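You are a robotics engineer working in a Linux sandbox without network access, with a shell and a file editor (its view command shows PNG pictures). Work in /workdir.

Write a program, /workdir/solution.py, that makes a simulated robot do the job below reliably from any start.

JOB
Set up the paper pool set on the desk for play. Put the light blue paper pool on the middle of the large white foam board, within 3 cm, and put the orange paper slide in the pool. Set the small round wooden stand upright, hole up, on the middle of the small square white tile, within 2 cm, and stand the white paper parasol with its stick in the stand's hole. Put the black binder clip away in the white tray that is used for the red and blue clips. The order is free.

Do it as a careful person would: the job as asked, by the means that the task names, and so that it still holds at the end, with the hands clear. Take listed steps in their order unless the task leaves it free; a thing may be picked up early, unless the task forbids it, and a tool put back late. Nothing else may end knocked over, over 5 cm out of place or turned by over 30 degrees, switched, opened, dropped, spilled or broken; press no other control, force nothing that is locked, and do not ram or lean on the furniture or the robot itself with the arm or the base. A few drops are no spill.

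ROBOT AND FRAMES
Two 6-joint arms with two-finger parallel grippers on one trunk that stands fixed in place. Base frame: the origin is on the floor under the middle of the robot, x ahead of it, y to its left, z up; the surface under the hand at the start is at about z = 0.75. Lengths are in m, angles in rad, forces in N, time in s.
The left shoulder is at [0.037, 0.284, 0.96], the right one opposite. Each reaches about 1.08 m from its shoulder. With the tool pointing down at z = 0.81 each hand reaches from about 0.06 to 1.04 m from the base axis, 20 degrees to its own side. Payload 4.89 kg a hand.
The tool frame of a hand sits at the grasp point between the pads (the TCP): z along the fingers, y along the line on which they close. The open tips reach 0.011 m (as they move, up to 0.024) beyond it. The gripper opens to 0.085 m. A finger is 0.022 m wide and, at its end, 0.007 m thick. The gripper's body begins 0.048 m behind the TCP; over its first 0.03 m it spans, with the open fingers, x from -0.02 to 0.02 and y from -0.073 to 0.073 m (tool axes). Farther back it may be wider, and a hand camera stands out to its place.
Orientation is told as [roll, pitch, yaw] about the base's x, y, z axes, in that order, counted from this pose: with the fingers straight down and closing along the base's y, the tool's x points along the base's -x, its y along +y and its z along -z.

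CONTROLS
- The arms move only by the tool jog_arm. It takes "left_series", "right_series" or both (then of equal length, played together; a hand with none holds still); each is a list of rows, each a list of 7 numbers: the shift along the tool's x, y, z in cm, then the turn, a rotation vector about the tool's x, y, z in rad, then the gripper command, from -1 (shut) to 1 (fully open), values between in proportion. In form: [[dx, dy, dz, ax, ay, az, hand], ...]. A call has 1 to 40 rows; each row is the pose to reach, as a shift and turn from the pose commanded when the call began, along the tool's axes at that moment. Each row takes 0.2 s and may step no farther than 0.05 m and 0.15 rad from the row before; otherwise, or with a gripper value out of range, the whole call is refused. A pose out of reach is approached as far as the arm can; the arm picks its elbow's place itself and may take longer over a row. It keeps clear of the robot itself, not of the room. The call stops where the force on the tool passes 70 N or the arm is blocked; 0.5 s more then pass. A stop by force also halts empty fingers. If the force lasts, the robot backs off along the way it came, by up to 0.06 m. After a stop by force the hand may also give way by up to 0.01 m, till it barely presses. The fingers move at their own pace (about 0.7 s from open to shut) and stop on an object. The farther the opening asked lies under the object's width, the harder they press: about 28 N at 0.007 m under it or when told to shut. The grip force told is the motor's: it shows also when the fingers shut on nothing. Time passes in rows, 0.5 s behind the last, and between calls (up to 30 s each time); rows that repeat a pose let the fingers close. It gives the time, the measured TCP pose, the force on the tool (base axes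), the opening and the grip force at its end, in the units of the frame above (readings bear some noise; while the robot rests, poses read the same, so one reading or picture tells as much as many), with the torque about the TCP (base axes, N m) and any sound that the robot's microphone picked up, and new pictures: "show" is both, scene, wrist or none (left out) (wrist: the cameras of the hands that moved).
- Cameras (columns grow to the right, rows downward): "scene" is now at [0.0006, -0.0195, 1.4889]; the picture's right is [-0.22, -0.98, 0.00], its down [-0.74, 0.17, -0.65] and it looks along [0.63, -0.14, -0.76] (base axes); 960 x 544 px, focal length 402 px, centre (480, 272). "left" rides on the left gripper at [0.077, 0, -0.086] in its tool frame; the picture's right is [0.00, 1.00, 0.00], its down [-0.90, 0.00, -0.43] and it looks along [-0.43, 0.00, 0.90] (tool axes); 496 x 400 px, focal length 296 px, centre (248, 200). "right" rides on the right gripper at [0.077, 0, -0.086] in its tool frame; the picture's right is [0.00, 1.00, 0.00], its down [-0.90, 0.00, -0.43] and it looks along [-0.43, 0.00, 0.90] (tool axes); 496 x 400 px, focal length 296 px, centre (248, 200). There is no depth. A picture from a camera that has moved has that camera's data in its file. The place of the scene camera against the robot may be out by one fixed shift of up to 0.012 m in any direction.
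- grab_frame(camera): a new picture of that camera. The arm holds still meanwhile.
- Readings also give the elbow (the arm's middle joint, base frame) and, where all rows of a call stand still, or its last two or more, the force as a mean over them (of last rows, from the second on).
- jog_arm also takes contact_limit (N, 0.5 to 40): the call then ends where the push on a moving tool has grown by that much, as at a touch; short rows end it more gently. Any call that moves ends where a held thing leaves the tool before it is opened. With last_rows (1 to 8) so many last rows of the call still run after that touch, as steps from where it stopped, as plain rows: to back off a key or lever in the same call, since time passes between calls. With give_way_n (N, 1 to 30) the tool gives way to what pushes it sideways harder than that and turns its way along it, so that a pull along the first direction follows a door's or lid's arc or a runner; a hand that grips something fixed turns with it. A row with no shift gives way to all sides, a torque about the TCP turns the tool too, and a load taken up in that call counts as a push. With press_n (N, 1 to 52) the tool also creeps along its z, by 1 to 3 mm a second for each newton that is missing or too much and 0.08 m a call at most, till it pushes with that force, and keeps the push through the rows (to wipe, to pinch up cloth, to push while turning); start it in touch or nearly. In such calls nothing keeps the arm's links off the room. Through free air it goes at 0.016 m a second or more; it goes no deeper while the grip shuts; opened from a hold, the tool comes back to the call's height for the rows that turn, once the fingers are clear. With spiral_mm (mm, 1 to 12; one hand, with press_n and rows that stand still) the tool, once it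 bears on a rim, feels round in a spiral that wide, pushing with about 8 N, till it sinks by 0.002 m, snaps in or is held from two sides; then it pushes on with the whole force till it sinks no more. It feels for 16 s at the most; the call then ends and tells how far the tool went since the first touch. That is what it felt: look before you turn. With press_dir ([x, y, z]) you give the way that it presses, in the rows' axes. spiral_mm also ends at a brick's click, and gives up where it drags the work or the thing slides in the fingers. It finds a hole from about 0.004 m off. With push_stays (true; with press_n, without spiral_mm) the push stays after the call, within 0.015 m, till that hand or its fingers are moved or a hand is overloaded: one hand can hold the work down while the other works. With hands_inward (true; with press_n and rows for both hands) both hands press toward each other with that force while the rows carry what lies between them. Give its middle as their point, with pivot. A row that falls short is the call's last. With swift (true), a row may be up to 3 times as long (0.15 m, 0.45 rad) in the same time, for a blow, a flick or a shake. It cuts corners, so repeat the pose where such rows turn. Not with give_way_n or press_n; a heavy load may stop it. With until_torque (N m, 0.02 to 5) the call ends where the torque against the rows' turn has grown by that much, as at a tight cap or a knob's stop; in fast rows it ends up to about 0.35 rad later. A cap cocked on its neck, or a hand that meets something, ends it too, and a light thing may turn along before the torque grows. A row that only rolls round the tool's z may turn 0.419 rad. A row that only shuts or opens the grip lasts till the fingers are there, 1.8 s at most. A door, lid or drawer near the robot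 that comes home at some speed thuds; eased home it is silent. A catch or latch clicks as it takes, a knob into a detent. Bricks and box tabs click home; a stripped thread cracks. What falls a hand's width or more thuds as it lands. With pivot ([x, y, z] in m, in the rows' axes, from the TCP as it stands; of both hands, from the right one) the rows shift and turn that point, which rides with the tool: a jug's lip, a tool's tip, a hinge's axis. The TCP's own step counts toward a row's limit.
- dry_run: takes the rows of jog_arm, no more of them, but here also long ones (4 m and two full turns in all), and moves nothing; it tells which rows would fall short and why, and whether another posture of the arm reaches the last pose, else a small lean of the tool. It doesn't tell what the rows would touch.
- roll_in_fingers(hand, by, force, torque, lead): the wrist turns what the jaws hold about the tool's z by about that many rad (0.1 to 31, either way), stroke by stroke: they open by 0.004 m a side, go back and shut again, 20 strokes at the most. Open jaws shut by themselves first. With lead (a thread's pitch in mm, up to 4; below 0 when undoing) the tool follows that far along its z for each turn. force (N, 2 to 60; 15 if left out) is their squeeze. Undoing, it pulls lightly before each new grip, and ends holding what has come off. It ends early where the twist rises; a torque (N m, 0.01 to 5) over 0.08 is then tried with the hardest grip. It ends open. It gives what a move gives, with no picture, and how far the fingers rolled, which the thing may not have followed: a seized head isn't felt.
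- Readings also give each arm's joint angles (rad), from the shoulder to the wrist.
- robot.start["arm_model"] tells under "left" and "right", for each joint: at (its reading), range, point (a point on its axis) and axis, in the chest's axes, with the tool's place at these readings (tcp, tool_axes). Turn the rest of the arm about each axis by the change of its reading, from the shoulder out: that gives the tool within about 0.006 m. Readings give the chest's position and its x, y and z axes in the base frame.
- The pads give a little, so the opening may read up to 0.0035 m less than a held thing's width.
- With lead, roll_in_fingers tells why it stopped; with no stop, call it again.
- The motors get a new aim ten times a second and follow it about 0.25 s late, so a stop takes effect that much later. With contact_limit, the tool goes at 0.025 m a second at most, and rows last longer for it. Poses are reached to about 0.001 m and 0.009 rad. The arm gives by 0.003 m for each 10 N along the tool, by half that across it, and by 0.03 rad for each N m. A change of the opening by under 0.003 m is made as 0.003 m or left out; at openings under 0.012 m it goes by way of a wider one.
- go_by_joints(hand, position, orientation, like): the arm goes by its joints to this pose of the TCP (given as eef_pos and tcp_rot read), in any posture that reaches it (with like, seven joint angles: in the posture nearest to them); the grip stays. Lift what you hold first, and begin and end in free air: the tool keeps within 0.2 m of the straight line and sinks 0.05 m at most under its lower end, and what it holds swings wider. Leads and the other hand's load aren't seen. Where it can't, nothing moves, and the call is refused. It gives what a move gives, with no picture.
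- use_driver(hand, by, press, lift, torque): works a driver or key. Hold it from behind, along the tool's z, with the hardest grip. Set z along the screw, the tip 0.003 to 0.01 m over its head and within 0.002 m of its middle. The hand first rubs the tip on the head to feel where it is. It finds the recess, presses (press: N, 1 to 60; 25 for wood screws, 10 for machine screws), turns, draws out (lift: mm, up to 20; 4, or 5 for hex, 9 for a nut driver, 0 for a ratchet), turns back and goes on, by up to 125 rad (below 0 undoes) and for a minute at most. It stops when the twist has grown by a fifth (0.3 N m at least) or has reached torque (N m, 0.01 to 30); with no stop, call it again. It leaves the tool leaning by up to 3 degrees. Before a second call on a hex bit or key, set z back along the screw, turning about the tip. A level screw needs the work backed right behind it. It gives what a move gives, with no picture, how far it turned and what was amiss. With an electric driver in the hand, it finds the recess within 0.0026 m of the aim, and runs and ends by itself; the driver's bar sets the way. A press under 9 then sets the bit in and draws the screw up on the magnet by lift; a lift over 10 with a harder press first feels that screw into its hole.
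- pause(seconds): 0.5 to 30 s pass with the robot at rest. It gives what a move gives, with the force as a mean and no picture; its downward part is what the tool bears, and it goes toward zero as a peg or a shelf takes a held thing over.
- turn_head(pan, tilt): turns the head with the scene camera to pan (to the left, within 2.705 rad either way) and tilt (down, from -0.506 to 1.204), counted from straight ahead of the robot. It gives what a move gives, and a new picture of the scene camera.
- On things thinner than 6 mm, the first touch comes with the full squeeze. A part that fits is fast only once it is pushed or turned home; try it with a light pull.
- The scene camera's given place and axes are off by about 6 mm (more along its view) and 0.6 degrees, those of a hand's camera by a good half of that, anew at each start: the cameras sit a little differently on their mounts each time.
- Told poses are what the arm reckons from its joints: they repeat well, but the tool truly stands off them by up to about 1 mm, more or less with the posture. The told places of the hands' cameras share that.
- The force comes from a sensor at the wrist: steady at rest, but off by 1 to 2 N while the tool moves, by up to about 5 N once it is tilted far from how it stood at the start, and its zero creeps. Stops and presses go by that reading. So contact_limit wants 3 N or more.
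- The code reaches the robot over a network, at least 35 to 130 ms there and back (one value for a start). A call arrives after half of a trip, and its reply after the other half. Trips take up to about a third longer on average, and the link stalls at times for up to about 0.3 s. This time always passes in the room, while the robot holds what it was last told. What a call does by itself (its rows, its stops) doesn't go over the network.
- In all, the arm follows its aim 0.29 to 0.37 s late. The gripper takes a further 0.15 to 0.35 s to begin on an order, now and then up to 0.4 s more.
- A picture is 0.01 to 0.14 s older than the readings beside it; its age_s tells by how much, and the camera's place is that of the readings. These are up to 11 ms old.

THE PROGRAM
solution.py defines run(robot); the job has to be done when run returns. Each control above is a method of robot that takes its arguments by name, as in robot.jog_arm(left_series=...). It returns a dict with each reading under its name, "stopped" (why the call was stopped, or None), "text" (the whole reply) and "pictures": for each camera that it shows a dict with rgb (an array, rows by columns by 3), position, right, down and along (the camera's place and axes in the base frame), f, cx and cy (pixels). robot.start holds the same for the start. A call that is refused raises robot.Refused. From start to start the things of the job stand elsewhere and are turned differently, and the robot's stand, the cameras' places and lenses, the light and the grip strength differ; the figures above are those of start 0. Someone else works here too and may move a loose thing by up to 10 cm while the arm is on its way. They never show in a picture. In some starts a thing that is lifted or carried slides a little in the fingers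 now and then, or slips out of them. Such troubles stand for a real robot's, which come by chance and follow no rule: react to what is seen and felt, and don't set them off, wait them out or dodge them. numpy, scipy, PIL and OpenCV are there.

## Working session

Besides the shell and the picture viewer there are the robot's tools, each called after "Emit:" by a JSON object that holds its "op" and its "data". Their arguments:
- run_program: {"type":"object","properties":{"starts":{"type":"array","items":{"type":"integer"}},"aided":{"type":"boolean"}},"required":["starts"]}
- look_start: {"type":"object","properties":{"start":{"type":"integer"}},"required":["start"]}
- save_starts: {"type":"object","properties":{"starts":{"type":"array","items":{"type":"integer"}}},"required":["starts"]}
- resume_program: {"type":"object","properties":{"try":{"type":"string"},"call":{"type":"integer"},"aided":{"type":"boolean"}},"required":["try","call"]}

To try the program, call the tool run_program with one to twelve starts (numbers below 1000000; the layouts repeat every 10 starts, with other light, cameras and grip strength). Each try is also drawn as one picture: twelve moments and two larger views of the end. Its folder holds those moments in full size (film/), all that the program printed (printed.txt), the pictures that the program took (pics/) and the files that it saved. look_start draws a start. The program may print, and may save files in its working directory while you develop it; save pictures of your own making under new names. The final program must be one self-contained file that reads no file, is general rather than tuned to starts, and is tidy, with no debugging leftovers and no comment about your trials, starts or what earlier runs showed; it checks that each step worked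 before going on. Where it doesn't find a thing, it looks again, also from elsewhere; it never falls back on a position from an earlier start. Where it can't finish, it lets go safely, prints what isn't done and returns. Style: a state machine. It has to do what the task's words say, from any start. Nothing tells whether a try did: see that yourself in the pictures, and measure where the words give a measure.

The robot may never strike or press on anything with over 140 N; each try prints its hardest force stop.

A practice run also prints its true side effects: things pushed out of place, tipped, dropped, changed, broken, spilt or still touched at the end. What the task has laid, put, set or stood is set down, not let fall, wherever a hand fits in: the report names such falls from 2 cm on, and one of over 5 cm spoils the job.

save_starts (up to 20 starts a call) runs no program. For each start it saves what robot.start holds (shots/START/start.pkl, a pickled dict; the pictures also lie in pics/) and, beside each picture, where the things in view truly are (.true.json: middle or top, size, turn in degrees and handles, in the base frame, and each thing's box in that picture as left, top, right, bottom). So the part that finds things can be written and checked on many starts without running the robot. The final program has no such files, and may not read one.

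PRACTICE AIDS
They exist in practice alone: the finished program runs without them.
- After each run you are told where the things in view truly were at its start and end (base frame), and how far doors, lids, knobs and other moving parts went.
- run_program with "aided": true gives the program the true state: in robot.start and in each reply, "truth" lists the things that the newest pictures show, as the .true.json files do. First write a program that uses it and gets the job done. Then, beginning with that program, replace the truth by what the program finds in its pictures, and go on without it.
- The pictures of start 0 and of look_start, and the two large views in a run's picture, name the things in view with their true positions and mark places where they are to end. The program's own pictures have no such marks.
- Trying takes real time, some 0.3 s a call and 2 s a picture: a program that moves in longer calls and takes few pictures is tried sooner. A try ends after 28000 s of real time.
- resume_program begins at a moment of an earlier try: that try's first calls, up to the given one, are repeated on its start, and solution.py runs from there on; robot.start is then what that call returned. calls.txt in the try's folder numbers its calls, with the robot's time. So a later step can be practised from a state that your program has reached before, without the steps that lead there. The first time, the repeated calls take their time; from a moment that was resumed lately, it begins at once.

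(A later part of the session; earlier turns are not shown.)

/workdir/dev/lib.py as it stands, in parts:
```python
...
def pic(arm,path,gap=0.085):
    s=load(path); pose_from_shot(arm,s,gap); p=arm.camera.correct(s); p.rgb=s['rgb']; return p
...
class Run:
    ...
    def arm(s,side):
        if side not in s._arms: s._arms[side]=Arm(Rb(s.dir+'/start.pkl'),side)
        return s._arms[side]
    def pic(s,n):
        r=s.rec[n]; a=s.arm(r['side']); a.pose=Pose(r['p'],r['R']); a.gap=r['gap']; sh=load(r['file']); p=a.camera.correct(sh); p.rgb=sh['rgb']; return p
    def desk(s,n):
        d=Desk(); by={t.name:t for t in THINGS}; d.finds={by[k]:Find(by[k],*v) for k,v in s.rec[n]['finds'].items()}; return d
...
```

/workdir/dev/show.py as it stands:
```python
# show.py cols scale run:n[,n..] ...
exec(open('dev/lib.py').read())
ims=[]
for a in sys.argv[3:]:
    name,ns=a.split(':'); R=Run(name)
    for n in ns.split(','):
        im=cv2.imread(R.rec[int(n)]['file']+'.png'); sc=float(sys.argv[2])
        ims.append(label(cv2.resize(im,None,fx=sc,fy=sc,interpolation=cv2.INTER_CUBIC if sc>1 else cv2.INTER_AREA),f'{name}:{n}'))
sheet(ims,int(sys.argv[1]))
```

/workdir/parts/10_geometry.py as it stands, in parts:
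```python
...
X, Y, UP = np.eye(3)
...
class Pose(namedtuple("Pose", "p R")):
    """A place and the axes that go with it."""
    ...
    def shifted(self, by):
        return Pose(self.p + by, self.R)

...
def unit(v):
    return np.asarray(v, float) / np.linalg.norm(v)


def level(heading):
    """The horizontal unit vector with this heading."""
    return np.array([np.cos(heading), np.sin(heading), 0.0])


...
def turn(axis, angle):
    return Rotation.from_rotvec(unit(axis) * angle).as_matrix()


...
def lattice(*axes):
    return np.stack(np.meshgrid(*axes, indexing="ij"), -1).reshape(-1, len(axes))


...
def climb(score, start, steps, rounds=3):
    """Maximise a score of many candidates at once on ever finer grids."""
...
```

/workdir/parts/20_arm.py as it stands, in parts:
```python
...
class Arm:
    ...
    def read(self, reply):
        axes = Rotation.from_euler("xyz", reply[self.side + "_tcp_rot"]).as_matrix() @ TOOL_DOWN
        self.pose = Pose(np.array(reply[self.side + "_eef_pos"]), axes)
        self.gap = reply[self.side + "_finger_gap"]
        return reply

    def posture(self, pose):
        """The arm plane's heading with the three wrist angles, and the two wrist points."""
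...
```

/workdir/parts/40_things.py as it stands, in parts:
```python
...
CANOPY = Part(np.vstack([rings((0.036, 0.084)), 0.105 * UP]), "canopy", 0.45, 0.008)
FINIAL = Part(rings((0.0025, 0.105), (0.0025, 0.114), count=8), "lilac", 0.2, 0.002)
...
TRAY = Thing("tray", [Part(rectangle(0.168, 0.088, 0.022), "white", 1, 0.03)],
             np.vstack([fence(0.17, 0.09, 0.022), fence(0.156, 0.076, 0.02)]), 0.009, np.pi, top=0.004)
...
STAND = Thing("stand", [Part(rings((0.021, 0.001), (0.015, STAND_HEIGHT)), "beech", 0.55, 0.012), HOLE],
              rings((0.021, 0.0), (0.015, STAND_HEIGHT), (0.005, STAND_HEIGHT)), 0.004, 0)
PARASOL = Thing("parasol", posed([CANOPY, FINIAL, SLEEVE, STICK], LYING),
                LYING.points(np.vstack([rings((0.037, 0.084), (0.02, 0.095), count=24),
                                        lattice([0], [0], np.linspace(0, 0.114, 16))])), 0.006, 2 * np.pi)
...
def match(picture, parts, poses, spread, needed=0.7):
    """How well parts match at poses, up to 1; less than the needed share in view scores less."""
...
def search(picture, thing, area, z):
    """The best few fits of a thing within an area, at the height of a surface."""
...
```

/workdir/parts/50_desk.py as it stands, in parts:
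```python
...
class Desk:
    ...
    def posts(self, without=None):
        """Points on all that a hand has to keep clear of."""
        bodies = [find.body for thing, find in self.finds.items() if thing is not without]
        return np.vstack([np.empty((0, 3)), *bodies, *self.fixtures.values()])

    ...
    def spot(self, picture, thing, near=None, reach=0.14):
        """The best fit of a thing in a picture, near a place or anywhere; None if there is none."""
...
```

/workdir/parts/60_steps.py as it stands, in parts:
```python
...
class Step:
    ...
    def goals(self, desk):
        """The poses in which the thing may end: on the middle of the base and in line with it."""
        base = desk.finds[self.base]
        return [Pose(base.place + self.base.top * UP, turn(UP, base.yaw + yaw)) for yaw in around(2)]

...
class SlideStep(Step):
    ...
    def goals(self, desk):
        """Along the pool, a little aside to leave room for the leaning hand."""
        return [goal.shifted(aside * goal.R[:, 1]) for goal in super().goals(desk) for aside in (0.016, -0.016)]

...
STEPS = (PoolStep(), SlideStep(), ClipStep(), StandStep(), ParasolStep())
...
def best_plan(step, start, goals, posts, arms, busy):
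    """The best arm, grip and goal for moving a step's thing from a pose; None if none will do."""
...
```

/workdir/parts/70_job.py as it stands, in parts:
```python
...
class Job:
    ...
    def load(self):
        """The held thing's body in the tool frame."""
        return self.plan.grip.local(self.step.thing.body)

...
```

```bash
cd /workdir; grep -h "blocked" runs/00*/log.txt | cut -c1-420; grep -l blocked runs/00*/log.txt; grep -E "pic" runs/008_start1021/log.txt | awk '$1>213 && $1<315{print $1,$3}' | paste -sd' '; ls runs/008_start1021/film; sed -n 118,126p runs/008_start1021/calls.txt | cut -c1-200
```

```text
 242.8       jog#122 right 10 [0.6572, -0.186, 0.8189] gap 0.0032 33.0 F [1.1, 0.9, -1.0] stopped in row 7 (right hand): the arm was blocked (forearm on something outside); the commanded pose is now the measured one 
 266.2       jog#136 right 10 [0.6584, -0.1865, 0.8317] gap 0.0032 32.8 F [0.6, 1.2, -1.5] stopped in row 7 (right hand): the arm was blocked (forearm on something outside); the commanded pose is now the measured one 
 283.5       jog#146 right 10 [0.6585, -0.1869, 0.8321] gap 0.0032 32.7 F [1.1, 1.0, -1.5] stopped in row 7 (right hand): the arm was blocked (forearm on something outside); the commanded pose is now the measured one 
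 299.0       jog#155 right 10 [0.6578, -0.1866, 0.8328] gap 0.0032 32.3 F [0.7, 1.6, -1.7] stopped in row 6 (right hand): the arm was blocked (forearm on something outside); the commanded pose is now the measured one 
 312.2       jog#163 right 10 [0.6558, -0.1864, 0.8213] gap 0.0032 31.9 F [0.8, 0.9, -1.1] stopped in row 5 (right hand): the arm was blocked (forearm on something outside); the commanded pose is now the measured one 
runs/008_start1021/log.txt
220.3 113_left 226.8 115_left 230.9 117_left 237.5 119_left 242.8 123_left 250.7 129_left 257.2 131_left 266.2 137_left 269.4 140_left 275.9 142_left 283.5 147_left 286.6 150_left 293.2 152_left 299.0 156_left 302.1 159_left 308.7 161_left 312.2 164_left
00_0s.png
01_20s.png
02_55s.png
03_73s.png
04_101s.png
05_124s.png
06_162s.png
07_194s.png
08_245s.png
09_293s.png
10_371s.png
11_436s.png
118 237.5 s jog_arm
119 237.5 s grab_frame
120 239.5 s jog_arm
121 241.0 s jog_arm
122 242.8 s jog_arm
123 242.9 s grab_frame
124 244.7 s jog_arm
125 246.2 s jog_arm
126 247.7 s jog_arm
```

View /workdir/runs/008_start1021/film.png

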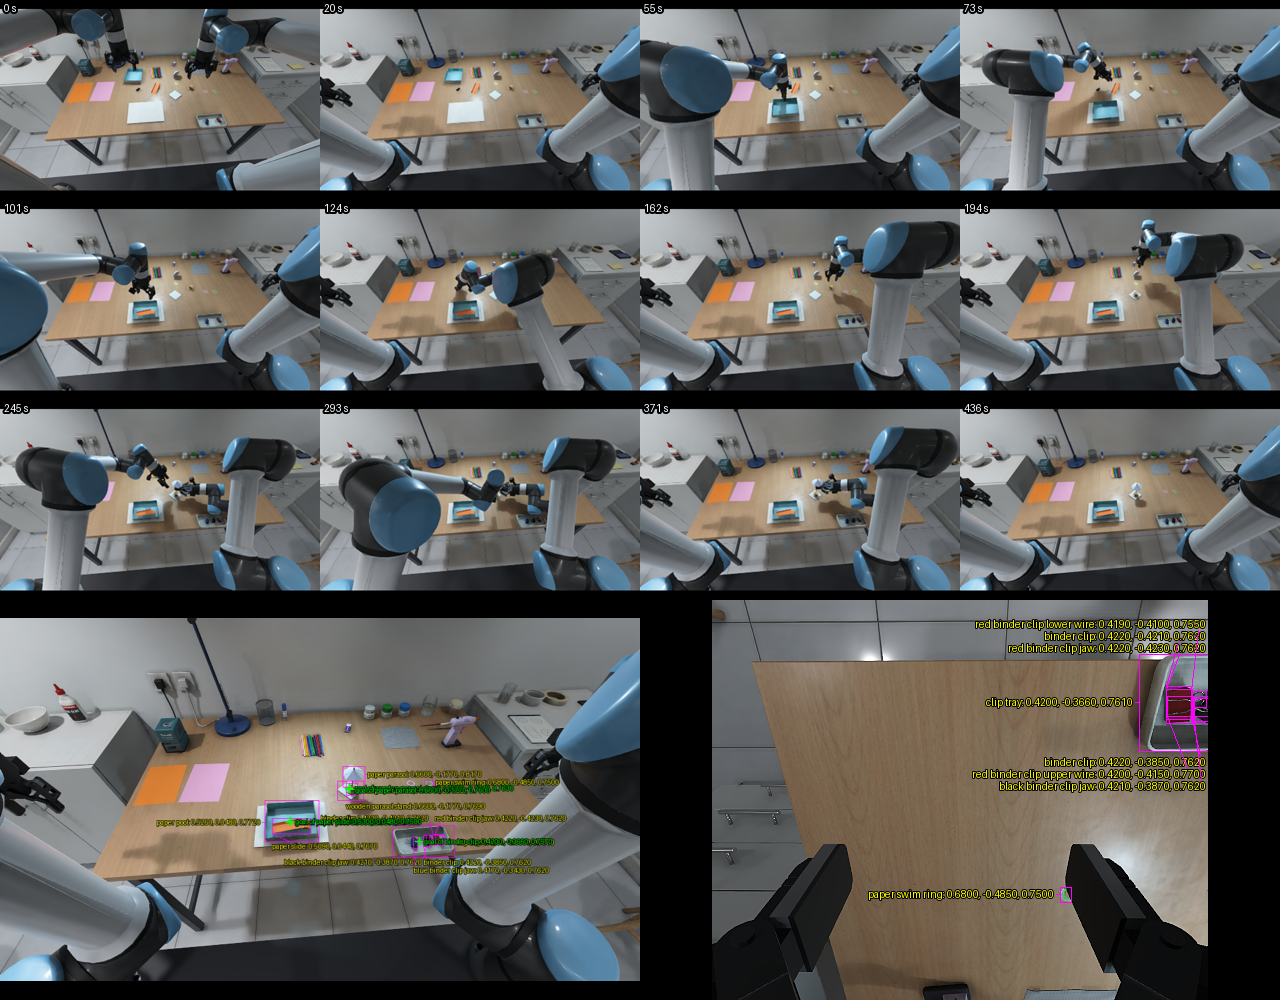

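```bash
cd /workdir; cat > dev/t1.py <<'E'
exec(open('dev/lib.py').read())
for name,n in (('008_start1021',113),('007_start308',169),('008_start1048',None),('008_start1002',None)):
    R=Run(name)
    if n is None:
        L=open(R.dir+'/log.txt').read().split('INSERT parasol')[1]; n=int(L.split('pic ')[1][:3])
    d=R.desk(n); arms=[R.arm('left'),R.arm('right')]
    step=STEPS[4]; pl=best_plan(step,d.finds[PARASOL].pose,step.goals(d),d.posts(without=PARASOL),arms,arms[1])
    put=(pl.goal@pl.grip).shifted(-0.02*UP); a=pl.arm
    for tilt in (0,0.12,-0.12):
        Rr=turn(put.R[:,1],tilt)@put.R
        ang,o,i=a.posture(Pose(put.p,Rr)); print(name,tilt,'tcp',put.p,'z',Rr[:,2],'outer',o,'inner',i,'mid',i+a.offset*level(ang[0]+np.pi/2),ang)
    print('tray',d.finds[TRAY].place, a.hand_length,a.wrist_link,a.offset,a.span)
print(R.arm('right').robot.start['arm_model']['right'])
E
python3 dev/t1.py; python3 -c "
import cv2,numpy as np
a=[cv2.imread('/workdir/runs/008_start1021/film/'+f) for f in ('08_245s.png','10_371s.png')]
print(a[0].shape); cv2.imwrite('/workdir/view/a.png',np.hstack([cv2.resize(i[120:480,330:830],None,fx=2,fy=2,interpolation=cv2.INTER_CUBIC) for i in a]))"
```

```text
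008_start1021 0 tcp [ 0.6543 -0.1921  0.8059] z [ 0.3228  0.8869 -0.3303] outer [ 0.5762 -0.4067  0.8858] inner [ 0.4521 -0.5146  0.8551] mid [ 0.4835 -0.3844  0.8551] [-0.2364  0.3109  1.2165 -1.9008]
008_start1021 0.12 tcp [ 0.6543 -0.1921  0.8059] z [ 0.334   0.9177 -0.215 ] outer [ 0.5735 -0.4141  0.8579] inner [ 0.4512 -0.521   0.8176] mid [ 0.4847 -0.3913  0.8176] [-0.2522  0.4138  1.3338 -1.9952]
008_start1021 -0.12 tcp [ 0.6543 -0.1921  0.8059] z [ 0.307   0.8434 -0.441 ] outer [ 0.58   -0.3962  0.9125] inner [ 0.4571 -0.5066  0.8861] mid [ 0.4856 -0.3756  0.8861] [-0.2142  0.2672  1.096  -1.8694]
tray [ 0.417  -0.3645  0.75  ] 0.2419 0.10016112020140346 0.13401417999999996 0.8170122519571685
007_start308 0 tcp [ 0.5894 -0.2656  0.8059] z [ 0.3228  0.8869 -0.3303] outer [ 0.5113 -0.4803  0.8858] inner [ 0.3666 -0.5613  0.9089] mid [ 0.4228 -0.4395  0.9089] [-0.4319 -0.2322  1.2245 -1.3245]
007_start308 0.12 tcp [ 0.5894 -0.2656  0.8059] z [ 0.334   0.9177 -0.215 ] outer [ 0.5086 -0.4877  0.8579] inner [ 0.3682 -0.5689  0.8996] mid [ 0.4266 -0.4481  0.8996] [-0.4501 -0.4297  1.3321 -1.1301]
007_start308 -0.12 tcp [ 0.5894 -0.2656  0.8059] z [ 0.307   0.8434 -0.441 ] outer [ 0.5151 -0.4697  0.9126] inner [ 0.3707 -0.5537  0.9242] mid [ 0.4238 -0.4304  0.9242] [-0.4063 -0.1159  1.1108 -1.4416]
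tray [ 0.465 -0.139  0.75 ] 0.242 0.10011038907126471 0.13416582999999996 0.817065044800904
008_start1048 0 tcp [ 0.5891 -0.264   0.8059] z [ 0.3228  0.8869 -0.3303] outer [ 0.511  -0.4787  0.8858] inner [ 0.3667 -0.5601  0.908 ] mid [ 0.4224 -0.4383  0.908 ] [-0.4286 -0.2231  1.2252 -1.3342]
008_start1048 0.12 tcp [ 0.5891 -0.264   0.8059] z [ 0.334   0.9177 -0.215 ] outer [ 0.5083 -0.4862  0.8579] inner [ 0.368  -0.5676  0.8984] mid [ 0.4259 -0.4467  0.8984] [-0.4468 -0.4172  1.3334 -1.143 ]
008_start1048 -0.12 tcp [ 0.5891 -0.264   0.8059] z [ 0.307   0.8434 -0.441 ] outer [ 0.5148 -0.4682  0.9126] inner [ 0.3709 -0.5525  0.9235] mid [ 0.4235 -0.4293  0.9235] [-0.4029 -0.1091  1.1112 -1.4492]
tray [ 0.4645 -0.141   0.75  ] 0.24209999999999998 0.09989644638324234 0.13397717999999997 0.8169507357293729
008_start1002 0 tcp [ 0.4434 -0.118   0.8059] z [-0.1639  0.9295 -0.3303] outer [ 0.4831 -0.3432  0.8859] inner [ 0.3905 -0.4657  0.9517] mid [ 0.4088 -0.3329  0.9517] [-0.1376 -0.7202  1.1158 -0.7972]
008_start1002 0.12 tcp [ 0.4434 -0.118   0.8059] z [-0.1696  0.9618 -0.215 ] outer [ 0.4845 -0.351   0.8579] inner [ 0.4084 -0.4747  0.9405] mid [ 0.4292 -0.3423  0.9405] [-0.156  -0.9748  1.1778 -0.5597]
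008_start1002 -0.12 tcp [ 0.4434 -0.118   0.8059] z [-0.1559  0.8839 -0.441 ] outer [ 0.4812 -0.3321  0.9127] inner [ 0.3803 -0.4557  0.9623] mid [ 0.3952 -0.3225  0.9623] [-0.1113 -0.5211  1.0374 -0.9829]
tray [ 0.5375 -0.3265  0.75  ] 0.24219999999999997 0.09975494975187942 0.13404787999999998 0.8170178095208609
{'at': [0.24347, 0.09756, 0.0, 1.69646, 1.79228, 1.56992, 0.24278], 'range': [[-2.96706, 2.96706], [-1.65806, 1.95477], [0.0, 0.0], [0.03491, 2.86234], [-1.15192, 4.76475], [-2.96706, 2.96706], [-3.05433, 3.05433]], 'point': [[0.06, -0.42, 0.0], [0.0267, -0.2861, 0.0], [0.0267, -0.2861, 0.0], [0.0985, -0.4032, 0.423], [0.4695, -0.3111, 0.3362], [0.4389, -0.1878, 0.3362], [0.5357, -0.1637, 0.236]], 'axis': [[0.0, 0.0, 1.0], [-0.2411, 0.9705, 0.0], [0.0, 0.0, 0.0], [-0.2411, 0.9705, 0.0], [0.2411, -0.9705, 0.0], [-0.9705, -0.2411, 0.0018], [-0.0019, 0.0003, -1.0]], 'slides': [False, False, False, False, False, False, False], 'tcp': [0.5355, -0.1636, 0.094], 'tool_axes': [[-1.0, -0.0007, 0.0019], [-0.0007, 1.0, 0.0003], [-0.0019, 0.0003, -1.0]]}
(400, 640, 3)
```

View /workdir/view/a.png

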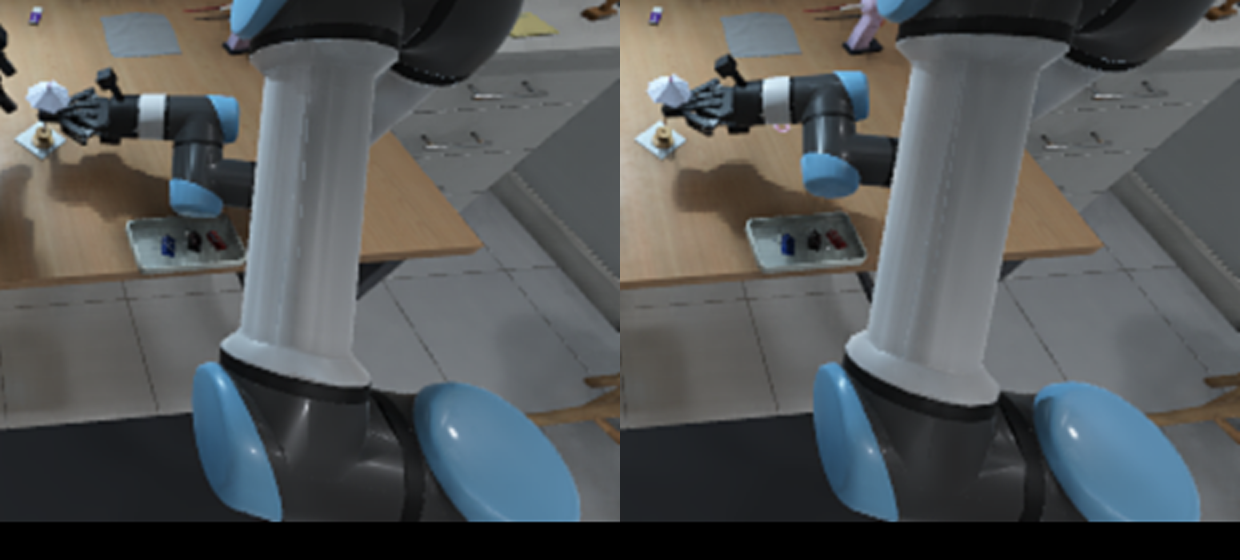

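```bash
cd /workdir; python3 - <<'E'
import json
for s in (0,1,4):
    seen={}
    for c in('scene','left','right'):
        for t in json.load(open(f'shots/{s}/pics/000_{c}.true.json'))['things']:
            if 'clip' in t['name']: continue
            seen[t['name'],str(t.get('centre',t.get('top')))]=t.get('size'),t.get('yaw')
    print(s); 
    for k,v in seen.items(): print('  ',k,v)
    if s==0: break
E
cat dev/plan.py
```

```text
0
   ('paper pool', '[0.817, 0.244, 0.767]') ([0.173, 0.143, 0.034], 122.0)
   ('foam base board', '[0.53, 0.15, 0.755]') ([0.23, 0.16], -90.0)
   ('paper slide', '[0.756, 0.063, 0.761]') (None, None)
   ('wooden parasol stand', '[0.711, -0.094, 0.763]') ([0.042, 0.042, 0.026], 110.0)
   ('drip tile', '[0.759, -0.267, 0.753]') ([0.07, 0.07, 0.006], -70.0)
   ('paper parasol', '[0.862, -0.126, 0.774]') ([0.077, 0.079, 0.114], -75.0)
   ('parasol stand hole', '[0.711, -0.094, 0.754]') ([0.008, 0.008], 110.0)
   ('foam base board', '[0.53, 0.15, 0.752]') ([0.24, 0.17, 0.005], -90.0)
   ('paper swim ring', '[0.685, -0.315, 0.75]') (None, None)
   ('paper swim ring', '[0.68, -0.385, 0.75]') (None, None)
exec(open('dev/lib.py').read())
rng=np.random.default_rng(int(sys.argv[1]) if len(sys.argv)>1 else 0); jit=float(sys.argv[2]) if len(sys.argv)>2 else 0
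for s in range(10):
    rb=Rb(s); J=Job(rb); T=truths(s); J.desk.finds=dict(T); J.arm=J.arms[0]
    tr=T[TRAY].pose
    J.desk.fixtures[TRAY]=np.vstack([(tr@Pose(np.array([x,0,0.004]),turn(UP,np.radians(a)))).points(fence(0.019,0.032,0.02)) for x,a in((-0.055,14),(0.025,-21))])
    print('layout',s)
    for step in STEPS:
        J.step=step; t0=time.time()
        if jit:
            f=J.desk.finds[step.thing]
            for _ in range(99):
                g=f._replace(place=f.place+jit*level(rng.uniform(0,7)),yaw=f.yaw+(rng.uniform(0,7) if len(sys.argv)>3 else 0))
                if clearance(g.body*[1,1,0],J.desk.posts(without=step.thing))>0.012 and J.desk.floor(g.thing,g.place)==DESK: break
            J.desk.finds[step.thing]=g
        for again in range(3):
            try: pl=J.choose_plan()
            except Trouble as e: print('   FAIL',e,J.desk.finds[step.thing][1:3]); break
            a=pl.arm; J.arm=a; J.plan=pl
            pick=J.desk.finds[step.thing].pose@pl.grip; put=pl.goal@pl.grip; a.pose=pick
            posts=J.desk.posts(without=step.thing); hand=hand_body(step.opening); t1=time.time()
            st=carry_stops(a,np.vstack([hand_body(0.002),J.load()]),put,posts)
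            bad=sum(not a.reaches(p,0) for p in a.path(st,0.02))
            extra=''
            if step.thing is PARASOL and not J.relay:
                a.pose=st[-1]
                try: I=Insertion(a,J.other(a),pl.grip,J.desk.finds[STAND].place); extra='H %.0f views %s'%(np.degrees(heading_of(put.R[:,2])),np.degrees(I.headings).round())
                except Trouble as e: extra=str(e)
            print('  %-10s %-5s cost %.2f lean %2.0f twist %5.2f>%5.2f clr %3.0f %3.0f lift %.3f bend %.2f bad %d t %.1f %.1f %s'%(step.thing.name,a.side,pl.cost,np.degrees(np.arccos(-pick.R[2,2])),a.twist(pick),a.twist(put),1000*clearance(pick.points(hand),posts),1000*clearance(put.points(hand),posts),st[0].p[2]-pick.p[2],apart(st[1].p,(st[0].p+st[2].p)/2),bad,t1-t0,time.time()-t1,'RELAY' if J.relay else ''),extra)
            J.desk.finds[step.thing]=Find(step.thing,pl.goal.p,heading_of(pl.goal.R[:,0]),1)
            if not J.relay: break
```

View /workdir/start0/pics/000_scene.png

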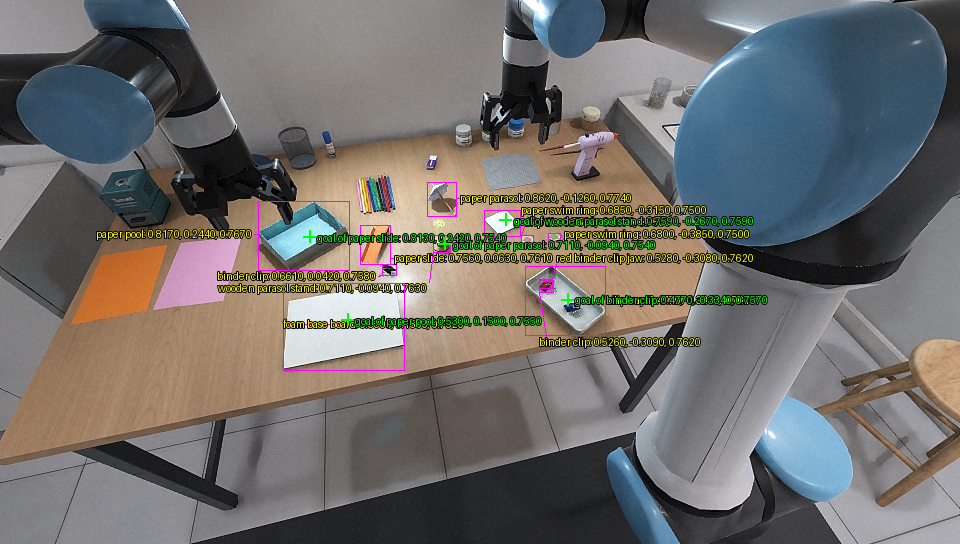

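```bash
cd /workdir; cat > dev/t2.py <<'E'
exec(open('dev/lib.py').read())
sh=load('shots/0/pics/000_scene'); P=np.array(sh['position']); A=np.array([sh['right'],sh['down'],sh['along']])
def ray(u,v): return A.T@np.array([(u-sh['cx'])/sh['f'],(v-sh['cy'])/sh['f'],1])
def on(u,v,z=0.75): r=ray(u,v); return P+r*(z-P[2])/r[2]
for n,uv in dict(gunfoot=(586,174),mat=(512,171),cup=(300,163),lamp=(250,165),box=(140,215),jar1=(463,142),jar4=(590,125),pencils=(377,195),eraser=(431,163)).items(): print(n,on(*uv))
for z in (0.85,0.88,0.9): print(z,on(585,140,z),on(619,134,z),on(550,146,z))
E
python3 dev/t2.py; python3 dev/plan.py | grep -E "parasol"
```

```text
gunfoot [ 0.9199 -0.5558  0.75  ]
mat [ 0.9838 -0.3411  0.75  ]
cup [1.1692 0.2934 0.75  ]
lamp [1.1924 0.4442 0.75  ]
box [1.0142 0.7051 0.75  ]
jar1 [ 1.1735 -0.2259  0.75  ]
jar4 [ 1.1811 -0.6781  0.75  ]
pencils [0.9584 0.068  0.75  ]
eraser [ 1.0794 -0.1056  0.75  ]
0.85 [ 0.9478 -0.5428  0.85  ] [ 0.9558 -0.6522  0.85  ] [ 0.9406 -0.4343  0.85  ]
0.88 [ 0.9033 -0.5182  0.88  ] [ 0.9109 -0.6225  0.88  ] [ 0.8965 -0.4148  0.88  ]
0.9 [ 0.8736 -0.5018  0.9   ] [ 0.881  -0.6027  0.9   ] [ 0.867  -0.4018  0.9   ]
  parasol    right cost 1.96 lean  4 twist -2.86>-1.59 clr  93  26 lift 0.022 bend 0.00 bad 0 t 0.1 0.2  H 70 views [-96. -16.]
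  parasol    right cost 1.70 lean  4 twist -2.73>-1.92 clr 113  26 lift 0.020 bend 0.00 bad 0 t 0.1 0.2  H 70 views [-96. -16.]
  parasol    right cost 2.42 lean  4 twist -2.86>-0.79 clr 234  26 lift 0.020 bend 0.00 bad 0 t 0.1 0.2  H 100 views [-94. -14.]
  parasol    right cost 1.82 lean  4 twist -2.80>-1.80 clr 110  26 lift 0.020 bend 0.00 bad 0 t 0.0 0.1  H 80 views [-86.  -6.]
  parasol    right cost 2.43 lean  4 twist -2.79>-1.24 clr 242  26 lift 0.020 bend 0.00 bad 0 t 0.0 0.1  H 90 views [-90.  -9.]
  parasol    right cost 1.92 lean  4 twist -2.73>-1.94 clr  65  26 lift 0.024 bend 0.00 bad 0 t 0.0 0.1  H 70 views [-92. -12.]
  parasol    right cost 1.77 lean  4 twist -2.80>-1.86 clr 149  26 lift 0.020 bend 0.00 bad 0 t 0.0 0.1  H 60 views [-106.  -26.]
  parasol    right cost 1.97 lean  4 twist -2.73>-1.74 clr 107  26 lift 0.020 bend 0.00 bad 0 t 0.0 0.1  H 80 views [-84.  -4.]
  parasol    right cost 1.93 lean  4 twist -2.86>-1.30 clr 216  26 lift 0.020 bend 0.00 bad 0 t 0.0 0.2  H 70 views [-92. -12.]
  parasol    right cost 1.93 lean  4 twist -2.73>-1.57 clr 179  26 lift 0.020 bend 0.00 bad 0 t 0.0 0.1  H 70 views [-94. -13.]/workdir/dev/plan.py:29: RuntimeWarning: invalid value encountered in arccos
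  print('  %-10s %-5s cost %.2f lean %2.0f twist %5.2f>%5.2f clr %3.0f %3.0f lift %.3f bend %.2f bad %d t %.1f %.1f %s'%(step.thing.name,a.side,pl.cost,np.degrees(np.arccos(-pick.R[2,2])),a.twist(pick),a.twist(put),1000*clearance(pick.points(hand),posts),1000*clearance(put.points(hand),posts),st[0].p[2]-pick.p[2],apart(st[1].p,(st[0].p+st[2].p)/2),bad,t1-t0,time.time()-t1,'RELAY' if J.relay else ''),extra)
```

```bash
cd /workdir; cat > dev/marg.py <<'E'
import re,sys,glob,collections,numpy as np
D=collections.defaultdict(list)
for pat in sys.argv[1:]:
  for d in sorted(glob.glob(f'runs/{pat}*')):
    s=d.split('start')[1]; st=''; pic=''; k=0; done=set()
    for l in open(d+'/log.txt'):
        w=l.split()
        if w[1].isupper() and w[1]!='TROUBLE':
            st=' '.join(w[1:3]); k=0
            if w[1]=='RELEASE': done.add(w[2])
        if w[1]=='pic': pic=w[2][:3]
        if st=='SURVEY': continue
        tag=f'{s}:{int(pic or 0)}'
        m=re.search(r'(spot|still) +([a-z ]+?) (\d\.\d\d) .*?(err (-?\d+) (-?\d+))?( yawerr.*)?$',l)
        if m:
            e=np.hypot(int(m[5]),int(m[6])) if m[4] else 0
            if m[1]=='still': k+=1
            D[(st+('+' if st.split()[-1] in done else ''),m[1]+(str(k) if m[1]=='still' else ''),m[2])].append((float(m[3]),e,tag))
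        m=re.search(r'spot ([a-z ]+) none',l)
        if m and not(st.startswith('INSPECT') and m[1].split()[0]==st.split()[1] and st.split()[1] not in done): D[(st,'none',m[1])].append((0,0,tag))
        m=re.search(r'sight (\w+) \[(.*)\] (-?\d\.\d\d)',l)
        if m: D[(st+('+' if 'parasol' in done else ''),'sight',m[1])].append((float(m[3]),np.linalg.norm([float(x) for x in m[2].split()]),tag))
for k in sorted(D,key=lambda k:(k[2],k[0],k[1])):
    v=sorted(D[k]); e=max(v,key=lambda x:x[1])
    print('%-18s %-7s %-11s n%3d med %.2f max %.2f low'%(*k,len(v),v[len(v)//2][0],v[-1][0]),' '.join('%.2f@%s'%(a,t) for a,_,t in v[:3]),' maxerr %.0f@%s'%e[1:])
E
python3 dev/marg.py 008
```

```text
INSERT parasol     sight   beech       n 62 med 0.70 max 0.79 low 0.36@1021:123 0.49@1048:140 0.50@1010:130  maxerr 2@1005:114
INSERT parasol+    sight   beech       n  5 med 0.71 max 0.76 low 0.55@1021:201 0.66@1021:198 0.71@1021:194  maxerr 1@1021:194
INSPECT black+     spot    black clip  n 20 med 0.82 max 0.90 low 0.78@1003:139 0.78@1003:75 0.79@1005:134  maxerr 4@1002:158
PICK black         spot    black clip  n 10 med 0.81 max 0.84 low 0.72@1007:57 0.76@1048:70 0.80@1006:57  maxerr 3@1048:70
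PICK black         still1  black clip  n 10 med 0.88 max 0.91 low 0.76@1006:59 0.77@1007:59 0.81@1021:59  maxerr 4@1005:59
PICK black         still2  black clip  n 10 med 0.89 max 0.92 low 0.70@1007:61 0.79@1010:69 0.80@1034:73  maxerr 4@1005:61
PICK black         still3  black clip  n 10 med 0.74 max 0.90 low 0.60@1010:71 0.66@1034:75 0.67@1048:76  maxerr 5@1005:63
INSERT parasol     sight   canopy      n 48 med 0.46 max 0.58 low 0.28@1006:114 0.29@1007:114 0.31@1021:115  maxerr 6@1007:114
INSERT parasol+    sight   canopy      n  4 med 0.48 max 0.54 low 0.43@1021:194 0.45@1021:194 0.48@1021:198  maxerr 3@1021:194
INSPECT parasol    sight   canopy      n 10 med 0.18 max 0.21 low 0.08@1010:104 0.09@1048:112 0.12@1006:96  maxerr 29@1009:96
INSPECT parasol+   sight   canopy      n 21 med 0.51 max 0.69 low 0.15@1021:176 0.36@1048:146 0.37@1002:151  maxerr 22@1021:176
INSPECT pool       spot    foam board  n 11 med 0.89 max 0.91 low 0.76@1009:12 0.83@1007:12 0.84@1034:12  maxerr 3@1048:12
INSPECT pool+      spot    foam board  n 23 med 0.78 max 0.91 low 0.54@1009:31 0.57@1002:153 0.57@1002:48  maxerr 3@1002:153
INSERT parasol     sight   lilac       n 48 med 0.77 max 0.85 low 0.57@1003:124 0.60@1034:136 0.62@1021:152  maxerr 10@1021:115
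INSERT parasol+    sight   lilac       n  4 med 0.83 max 0.86 low 0.73@1021:198 0.79@1021:194 0.83@1021:198  maxerr 1@1021:194
PICK parasol       spot    parasol     n 10 med 0.70 max 0.86 low 0.51@1006:98 0.57@1010:106 0.66@1003:104  maxerr 4@1034:112
PICK parasol       still1  parasol     n 10 med 0.74 max 0.80 low 0.64@1006:101 0.69@1010:109 0.69@1003:107  maxerr 4@1009:101
PICK parasol       still2  parasol     n 10 med 0.75 max 0.87 low 0.71@1048:120 0.71@1006:103 0.73@1010:111  maxerr 4@1009:103
PICK parasol       still3  parasol     n 10 med 0.69 max 0.76 low 0.60@1009:105 0.65@1003:111 0.66@1002:124  maxerr 4@1007:105
PICK parasol+      spot    parasol     n  1 med 0.66 max 0.66 low 0.66@1021:178  maxerr 4@1021:178
PICK parasol+      still1  parasol     n  1 med 0.75 max 0.75 low 0.75@1021:181  maxerr 4@1021:181
PICK parasol+      still2  parasol     n  1 med 0.74 max 0.74 low 0.74@1021:183  maxerr 4@1021:183
PICK parasol+      still3  parasol     n  1 med 0.61 max 0.61 low 0.61@1021:185  maxerr 4@1021:185
INSPECT pool       none    pool        n  3 med 0.00 max 0.00 low 0.00@1002:29 0.00@1034:23 0.00@1048:23  maxerr 0@1002:29
INSPECT pool+      spot    pool        n 20 med 0.92 max 0.92 low 0.86@1021:209 0.86@1007:130 0.88@1009:132  maxerr 4@1006:31
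INSPECT slide      spot    pool        n 10 med 0.92 max 0.92 low 0.92@1002:50 0.92@1003:33 0.92@1048:46  maxerr 4@1006:33
INSPECT slide+     spot    pool        n 20 med 0.92 max 0.92 low 0.92@1002:155 0.92@1002:69 0.92@1003:52  maxerr 4@1006:52
PICK pool          spot    pool        n 12 med 0.92 max 0.92 low 0.89@1048:14 0.91@1007:14 0.92@1002:14  maxerr 4@1006:14
PICK pool          still1  pool        n 10 med 0.92 max 0.92 low 0.85@1006:16 0.86@1010:24 0.88@1034:16  maxerr 3@1007:16
PICK pool          still2  pool        n  8 med 0.92 max 0.92 low 0.90@1010:26 0.92@1002:18 0.92@1003:18  maxerr 3@1005:18
PICK pool          still3  pool        n  8 med 0.92 max 0.92 low 0.92@1002:20 0.92@1003:20 0.92@1009:20  maxerr 5@1021:20
PICK pool+         spot    pool        n  5 med 0.92 max 0.92 low 0.66@1048:25 0.92@1034:27 0.92@1002:31  maxerr 4@1034:25
PICK pool+         still1  pool        n  3 med 0.92 max 0.92 low 0.92@1048:29 0.92@1034:29 0.92@1002:33  maxerr 3@1002:33
PICK pool+         still2  pool        n  3 med 0.92 max 0.92 low 0.90@1048:31 0.92@1002:35 0.92@1034:31  maxerr 4@1034:31
PICK pool+         still3  pool        n  3 med 0.92 max 0.92 low 0.92@1048:33 0.92@1002:37 0.92@1034:33  maxerr 4@1034:33
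INSPECT slide+     spot    slide       n 20 med 0.95 max 0.99 low 0.89@1009:134 0.89@1010:140 0.89@1006:132  maxerr 4@1005:132
PICK slide         spot    slide       n 10 med 0.94 max 0.97 low 0.90@1007:35 0.90@1006:35 0.91@1009:35  maxerr 3@1006:35
PICK slide         still1  slide       n 10 med 0.98 max 0.99 low 0.92@1048:50 0.94@1010:45 0.96@1009:37  maxerr 3@1006:37
PICK slide         still2  slide       n 10 med 0.98 max 0.99 low 0.83@1048:52 0.84@1010:47 0.97@1002:56  maxerr 3@1009:39
PICK slide         still3  slide       n 10 med 0.92 max 0.97 low 0.84@1010:49 0.86@1002:58 0.88@1003:41  maxerr 4@1048:54
INSPECT parasol    spot    stand       n 10 med 0.79 max 0.94 low 0.48@1003:102 0.50@1009:96 0.53@1021:97  maxerr 3@1002:114
INSPECT parasol+   spot    stand       n 21 med 0.66 max 0.89 low 0.47@1003:145 0.48@1003:133 0.50@1009:130  maxerr 3@1002:151
INSPECT stand+     spot    stand       n 21 med 0.77 max 0.93 low 0.49@1009:138 0.50@1009:95 0.53@1021:96  maxerr 3@1002:113
PICK stand         spot    stand       n 10 med 0.94 max 0.96 low 0.86@1048:92 0.91@1010:86 0.92@1003:81  maxerr 1@1048:92
PICK stand         still1  stand       n 10 med 0.93 max 0.95 low 0.71@1010:88 0.77@1006:80 0.85@1048:95  maxerr 1@1010:88
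PICK stand         still2  stand       n 10 med 0.91 max 0.93 low 0.54@1010:90 0.58@1048:97 0.69@1006:82  maxerr 1@1010:90
PICK stand         still3  stand       n 10 med 0.87 max 0.91 low 0.52@1010:92 0.53@1048:99 0.66@1006:84  maxerr 1@1010:92
INSPECT stand      none    tile        n  3 med 0.00 max 0.00 low 0.00@1003:141 0.00@1003:77 0.00@1003:98  maxerr 0@1003:141
INSPECT stand      spot    tile        n 10 med 0.85 max 1.00 low 0.39@1006:76 0.40@1005:76 0.41@1009:76  maxerr 6@1021:77
INSPECT stand+     spot    tile        n 21 med 0.62 max 0.81 low 0.38@1007:95 0.38@1006:136 0.40@1006:95  maxerr 4@1006:95
INSPECT black      spot    tray        n 10 med 0.89 max 0.97 low 0.66@1009:55 0.66@1002:72 0.78@1010:63  maxerr 2@1002:72
INSPECT black+     spot    tray        n 20 med 0.90 max 0.95 low 0.62@1009:74 0.64@1002:158 0.65@1002:91  maxerr 2@1002:158
```

```bash
cd /workdir; python3 dev/show.py 4 0.9 008_start1003:77,98,133 008_start1006:76,95,136 008_start1005:76 008_start1009:76,130 008_start1007:95 008_start1048:146 008_start1002:151
```

```text
(no output)
```

View /workdir/view/a.png

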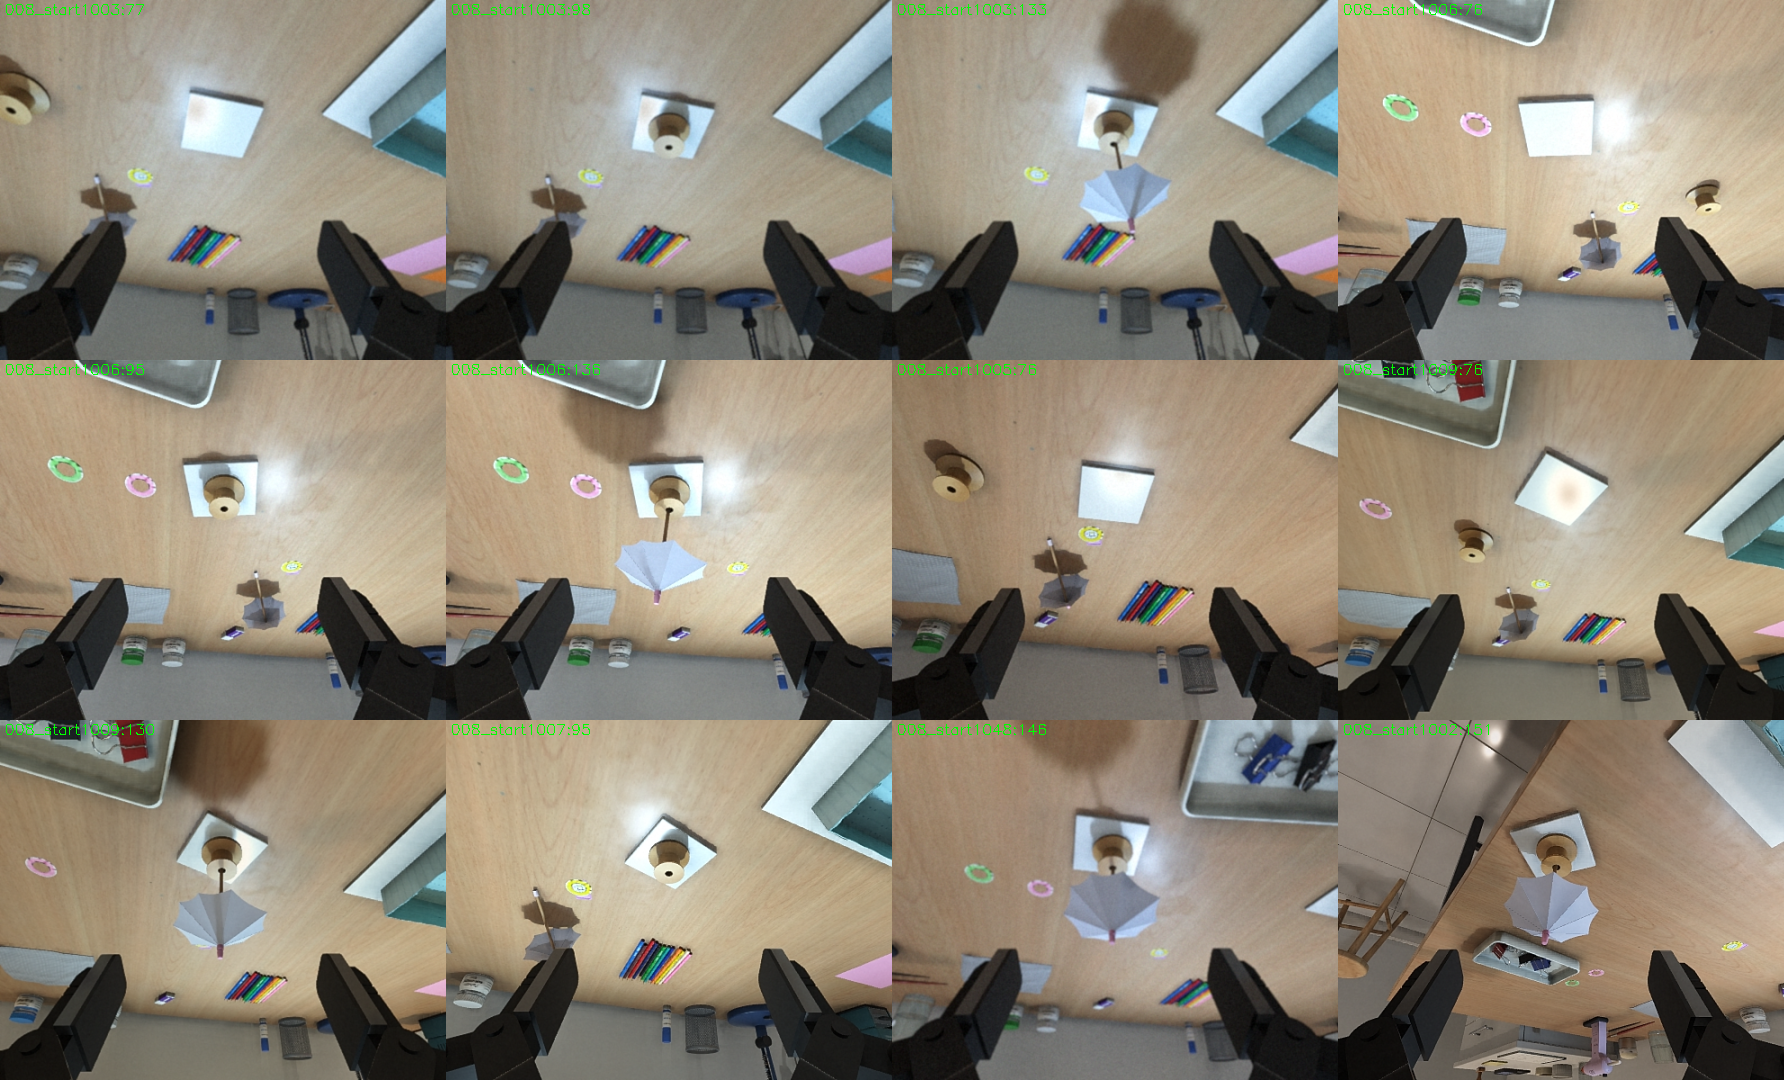

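```bash
cd /workdir; cat > dev/t3.py <<'E'
exec(open('dev/lib.py').read())
import re
def sight2(picture, parts, origin, reach, k):
    ray = unit(origin + parts[0].corners.mean(0) - picture.place)
    side = unit(np.cross(ray, UP)); axes = np.array([side, np.cross(side, ray)])
    def score(shifts, spreads):
        return np.mean([match(picture, parts, np.c_[origin + shifts @ axes, np.zeros(len(shifts))], s) for s in spreads],0)
    trials = lattice(*[np.arange(-reach, reach, 0.001)] * 2)
    shift, fit = climb(lambda s:score(s,k), trials[np.argmax(score(trials, [0.002]))], [0.0005] * 2)
    return fit
out={0:[],1:[]}
for d in sorted(glob.glob('runs/00[78]*')):
    R=Run(d[5:]); st=''; placed=0
    for l in open(d+'/log.txt'):
        w=l.split()
        if w[1].isupper(): st=' '.join(w[1:3])
        if st=='INSERT parasol': placed=1
        if w[1]=='TROUBLE': placed=0
        if w[1]=='pic': n=int(w[2][:3])
        if st=='INSPECT parasol' and w[1]=='sight':
            p=R.pic(n); dk=R.desk(n); f=dk.spot(p,STAND,dk.finds[STAND].place); b=f.place+0.004*UP
            out[placed].append([sight2(p,[CANOPY,FINIAL],b,0.022,k) for k in ([0.001],[0.001,0.003],[0.003])])
for k in out: a=np.array(out[k]); print(k,len(a),np.sort(a,0)[:3].T.round(2).tolist(),np.median(a,0).round(2),np.sort(a,0)[-3:].T.round(2).tolist())
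E
time python3 dev/t3.py
```

```text
0 15 [[0.07, 0.07, 0.08], [0.06, 0.06, 0.07], [0.06, 0.07, 0.07]] [0.16 0.19 0.24] [[0.19, 0.21, 0.21], [0.22, 0.22, 0.23], [0.29, 0.29, 0.3]]
1 26 [[0.36, 0.37, 0.39], [0.44, 0.47, 0.49], [0.57, 0.58, 0.59]] [0.52 0.65 0.8 ] [[0.69, 0.69, 0.69], [0.72, 0.82, 0.82], [0.86, 0.95, 0.95]]
real	0m9.941s
user	0m9.611s
sys	0m0.584s
```

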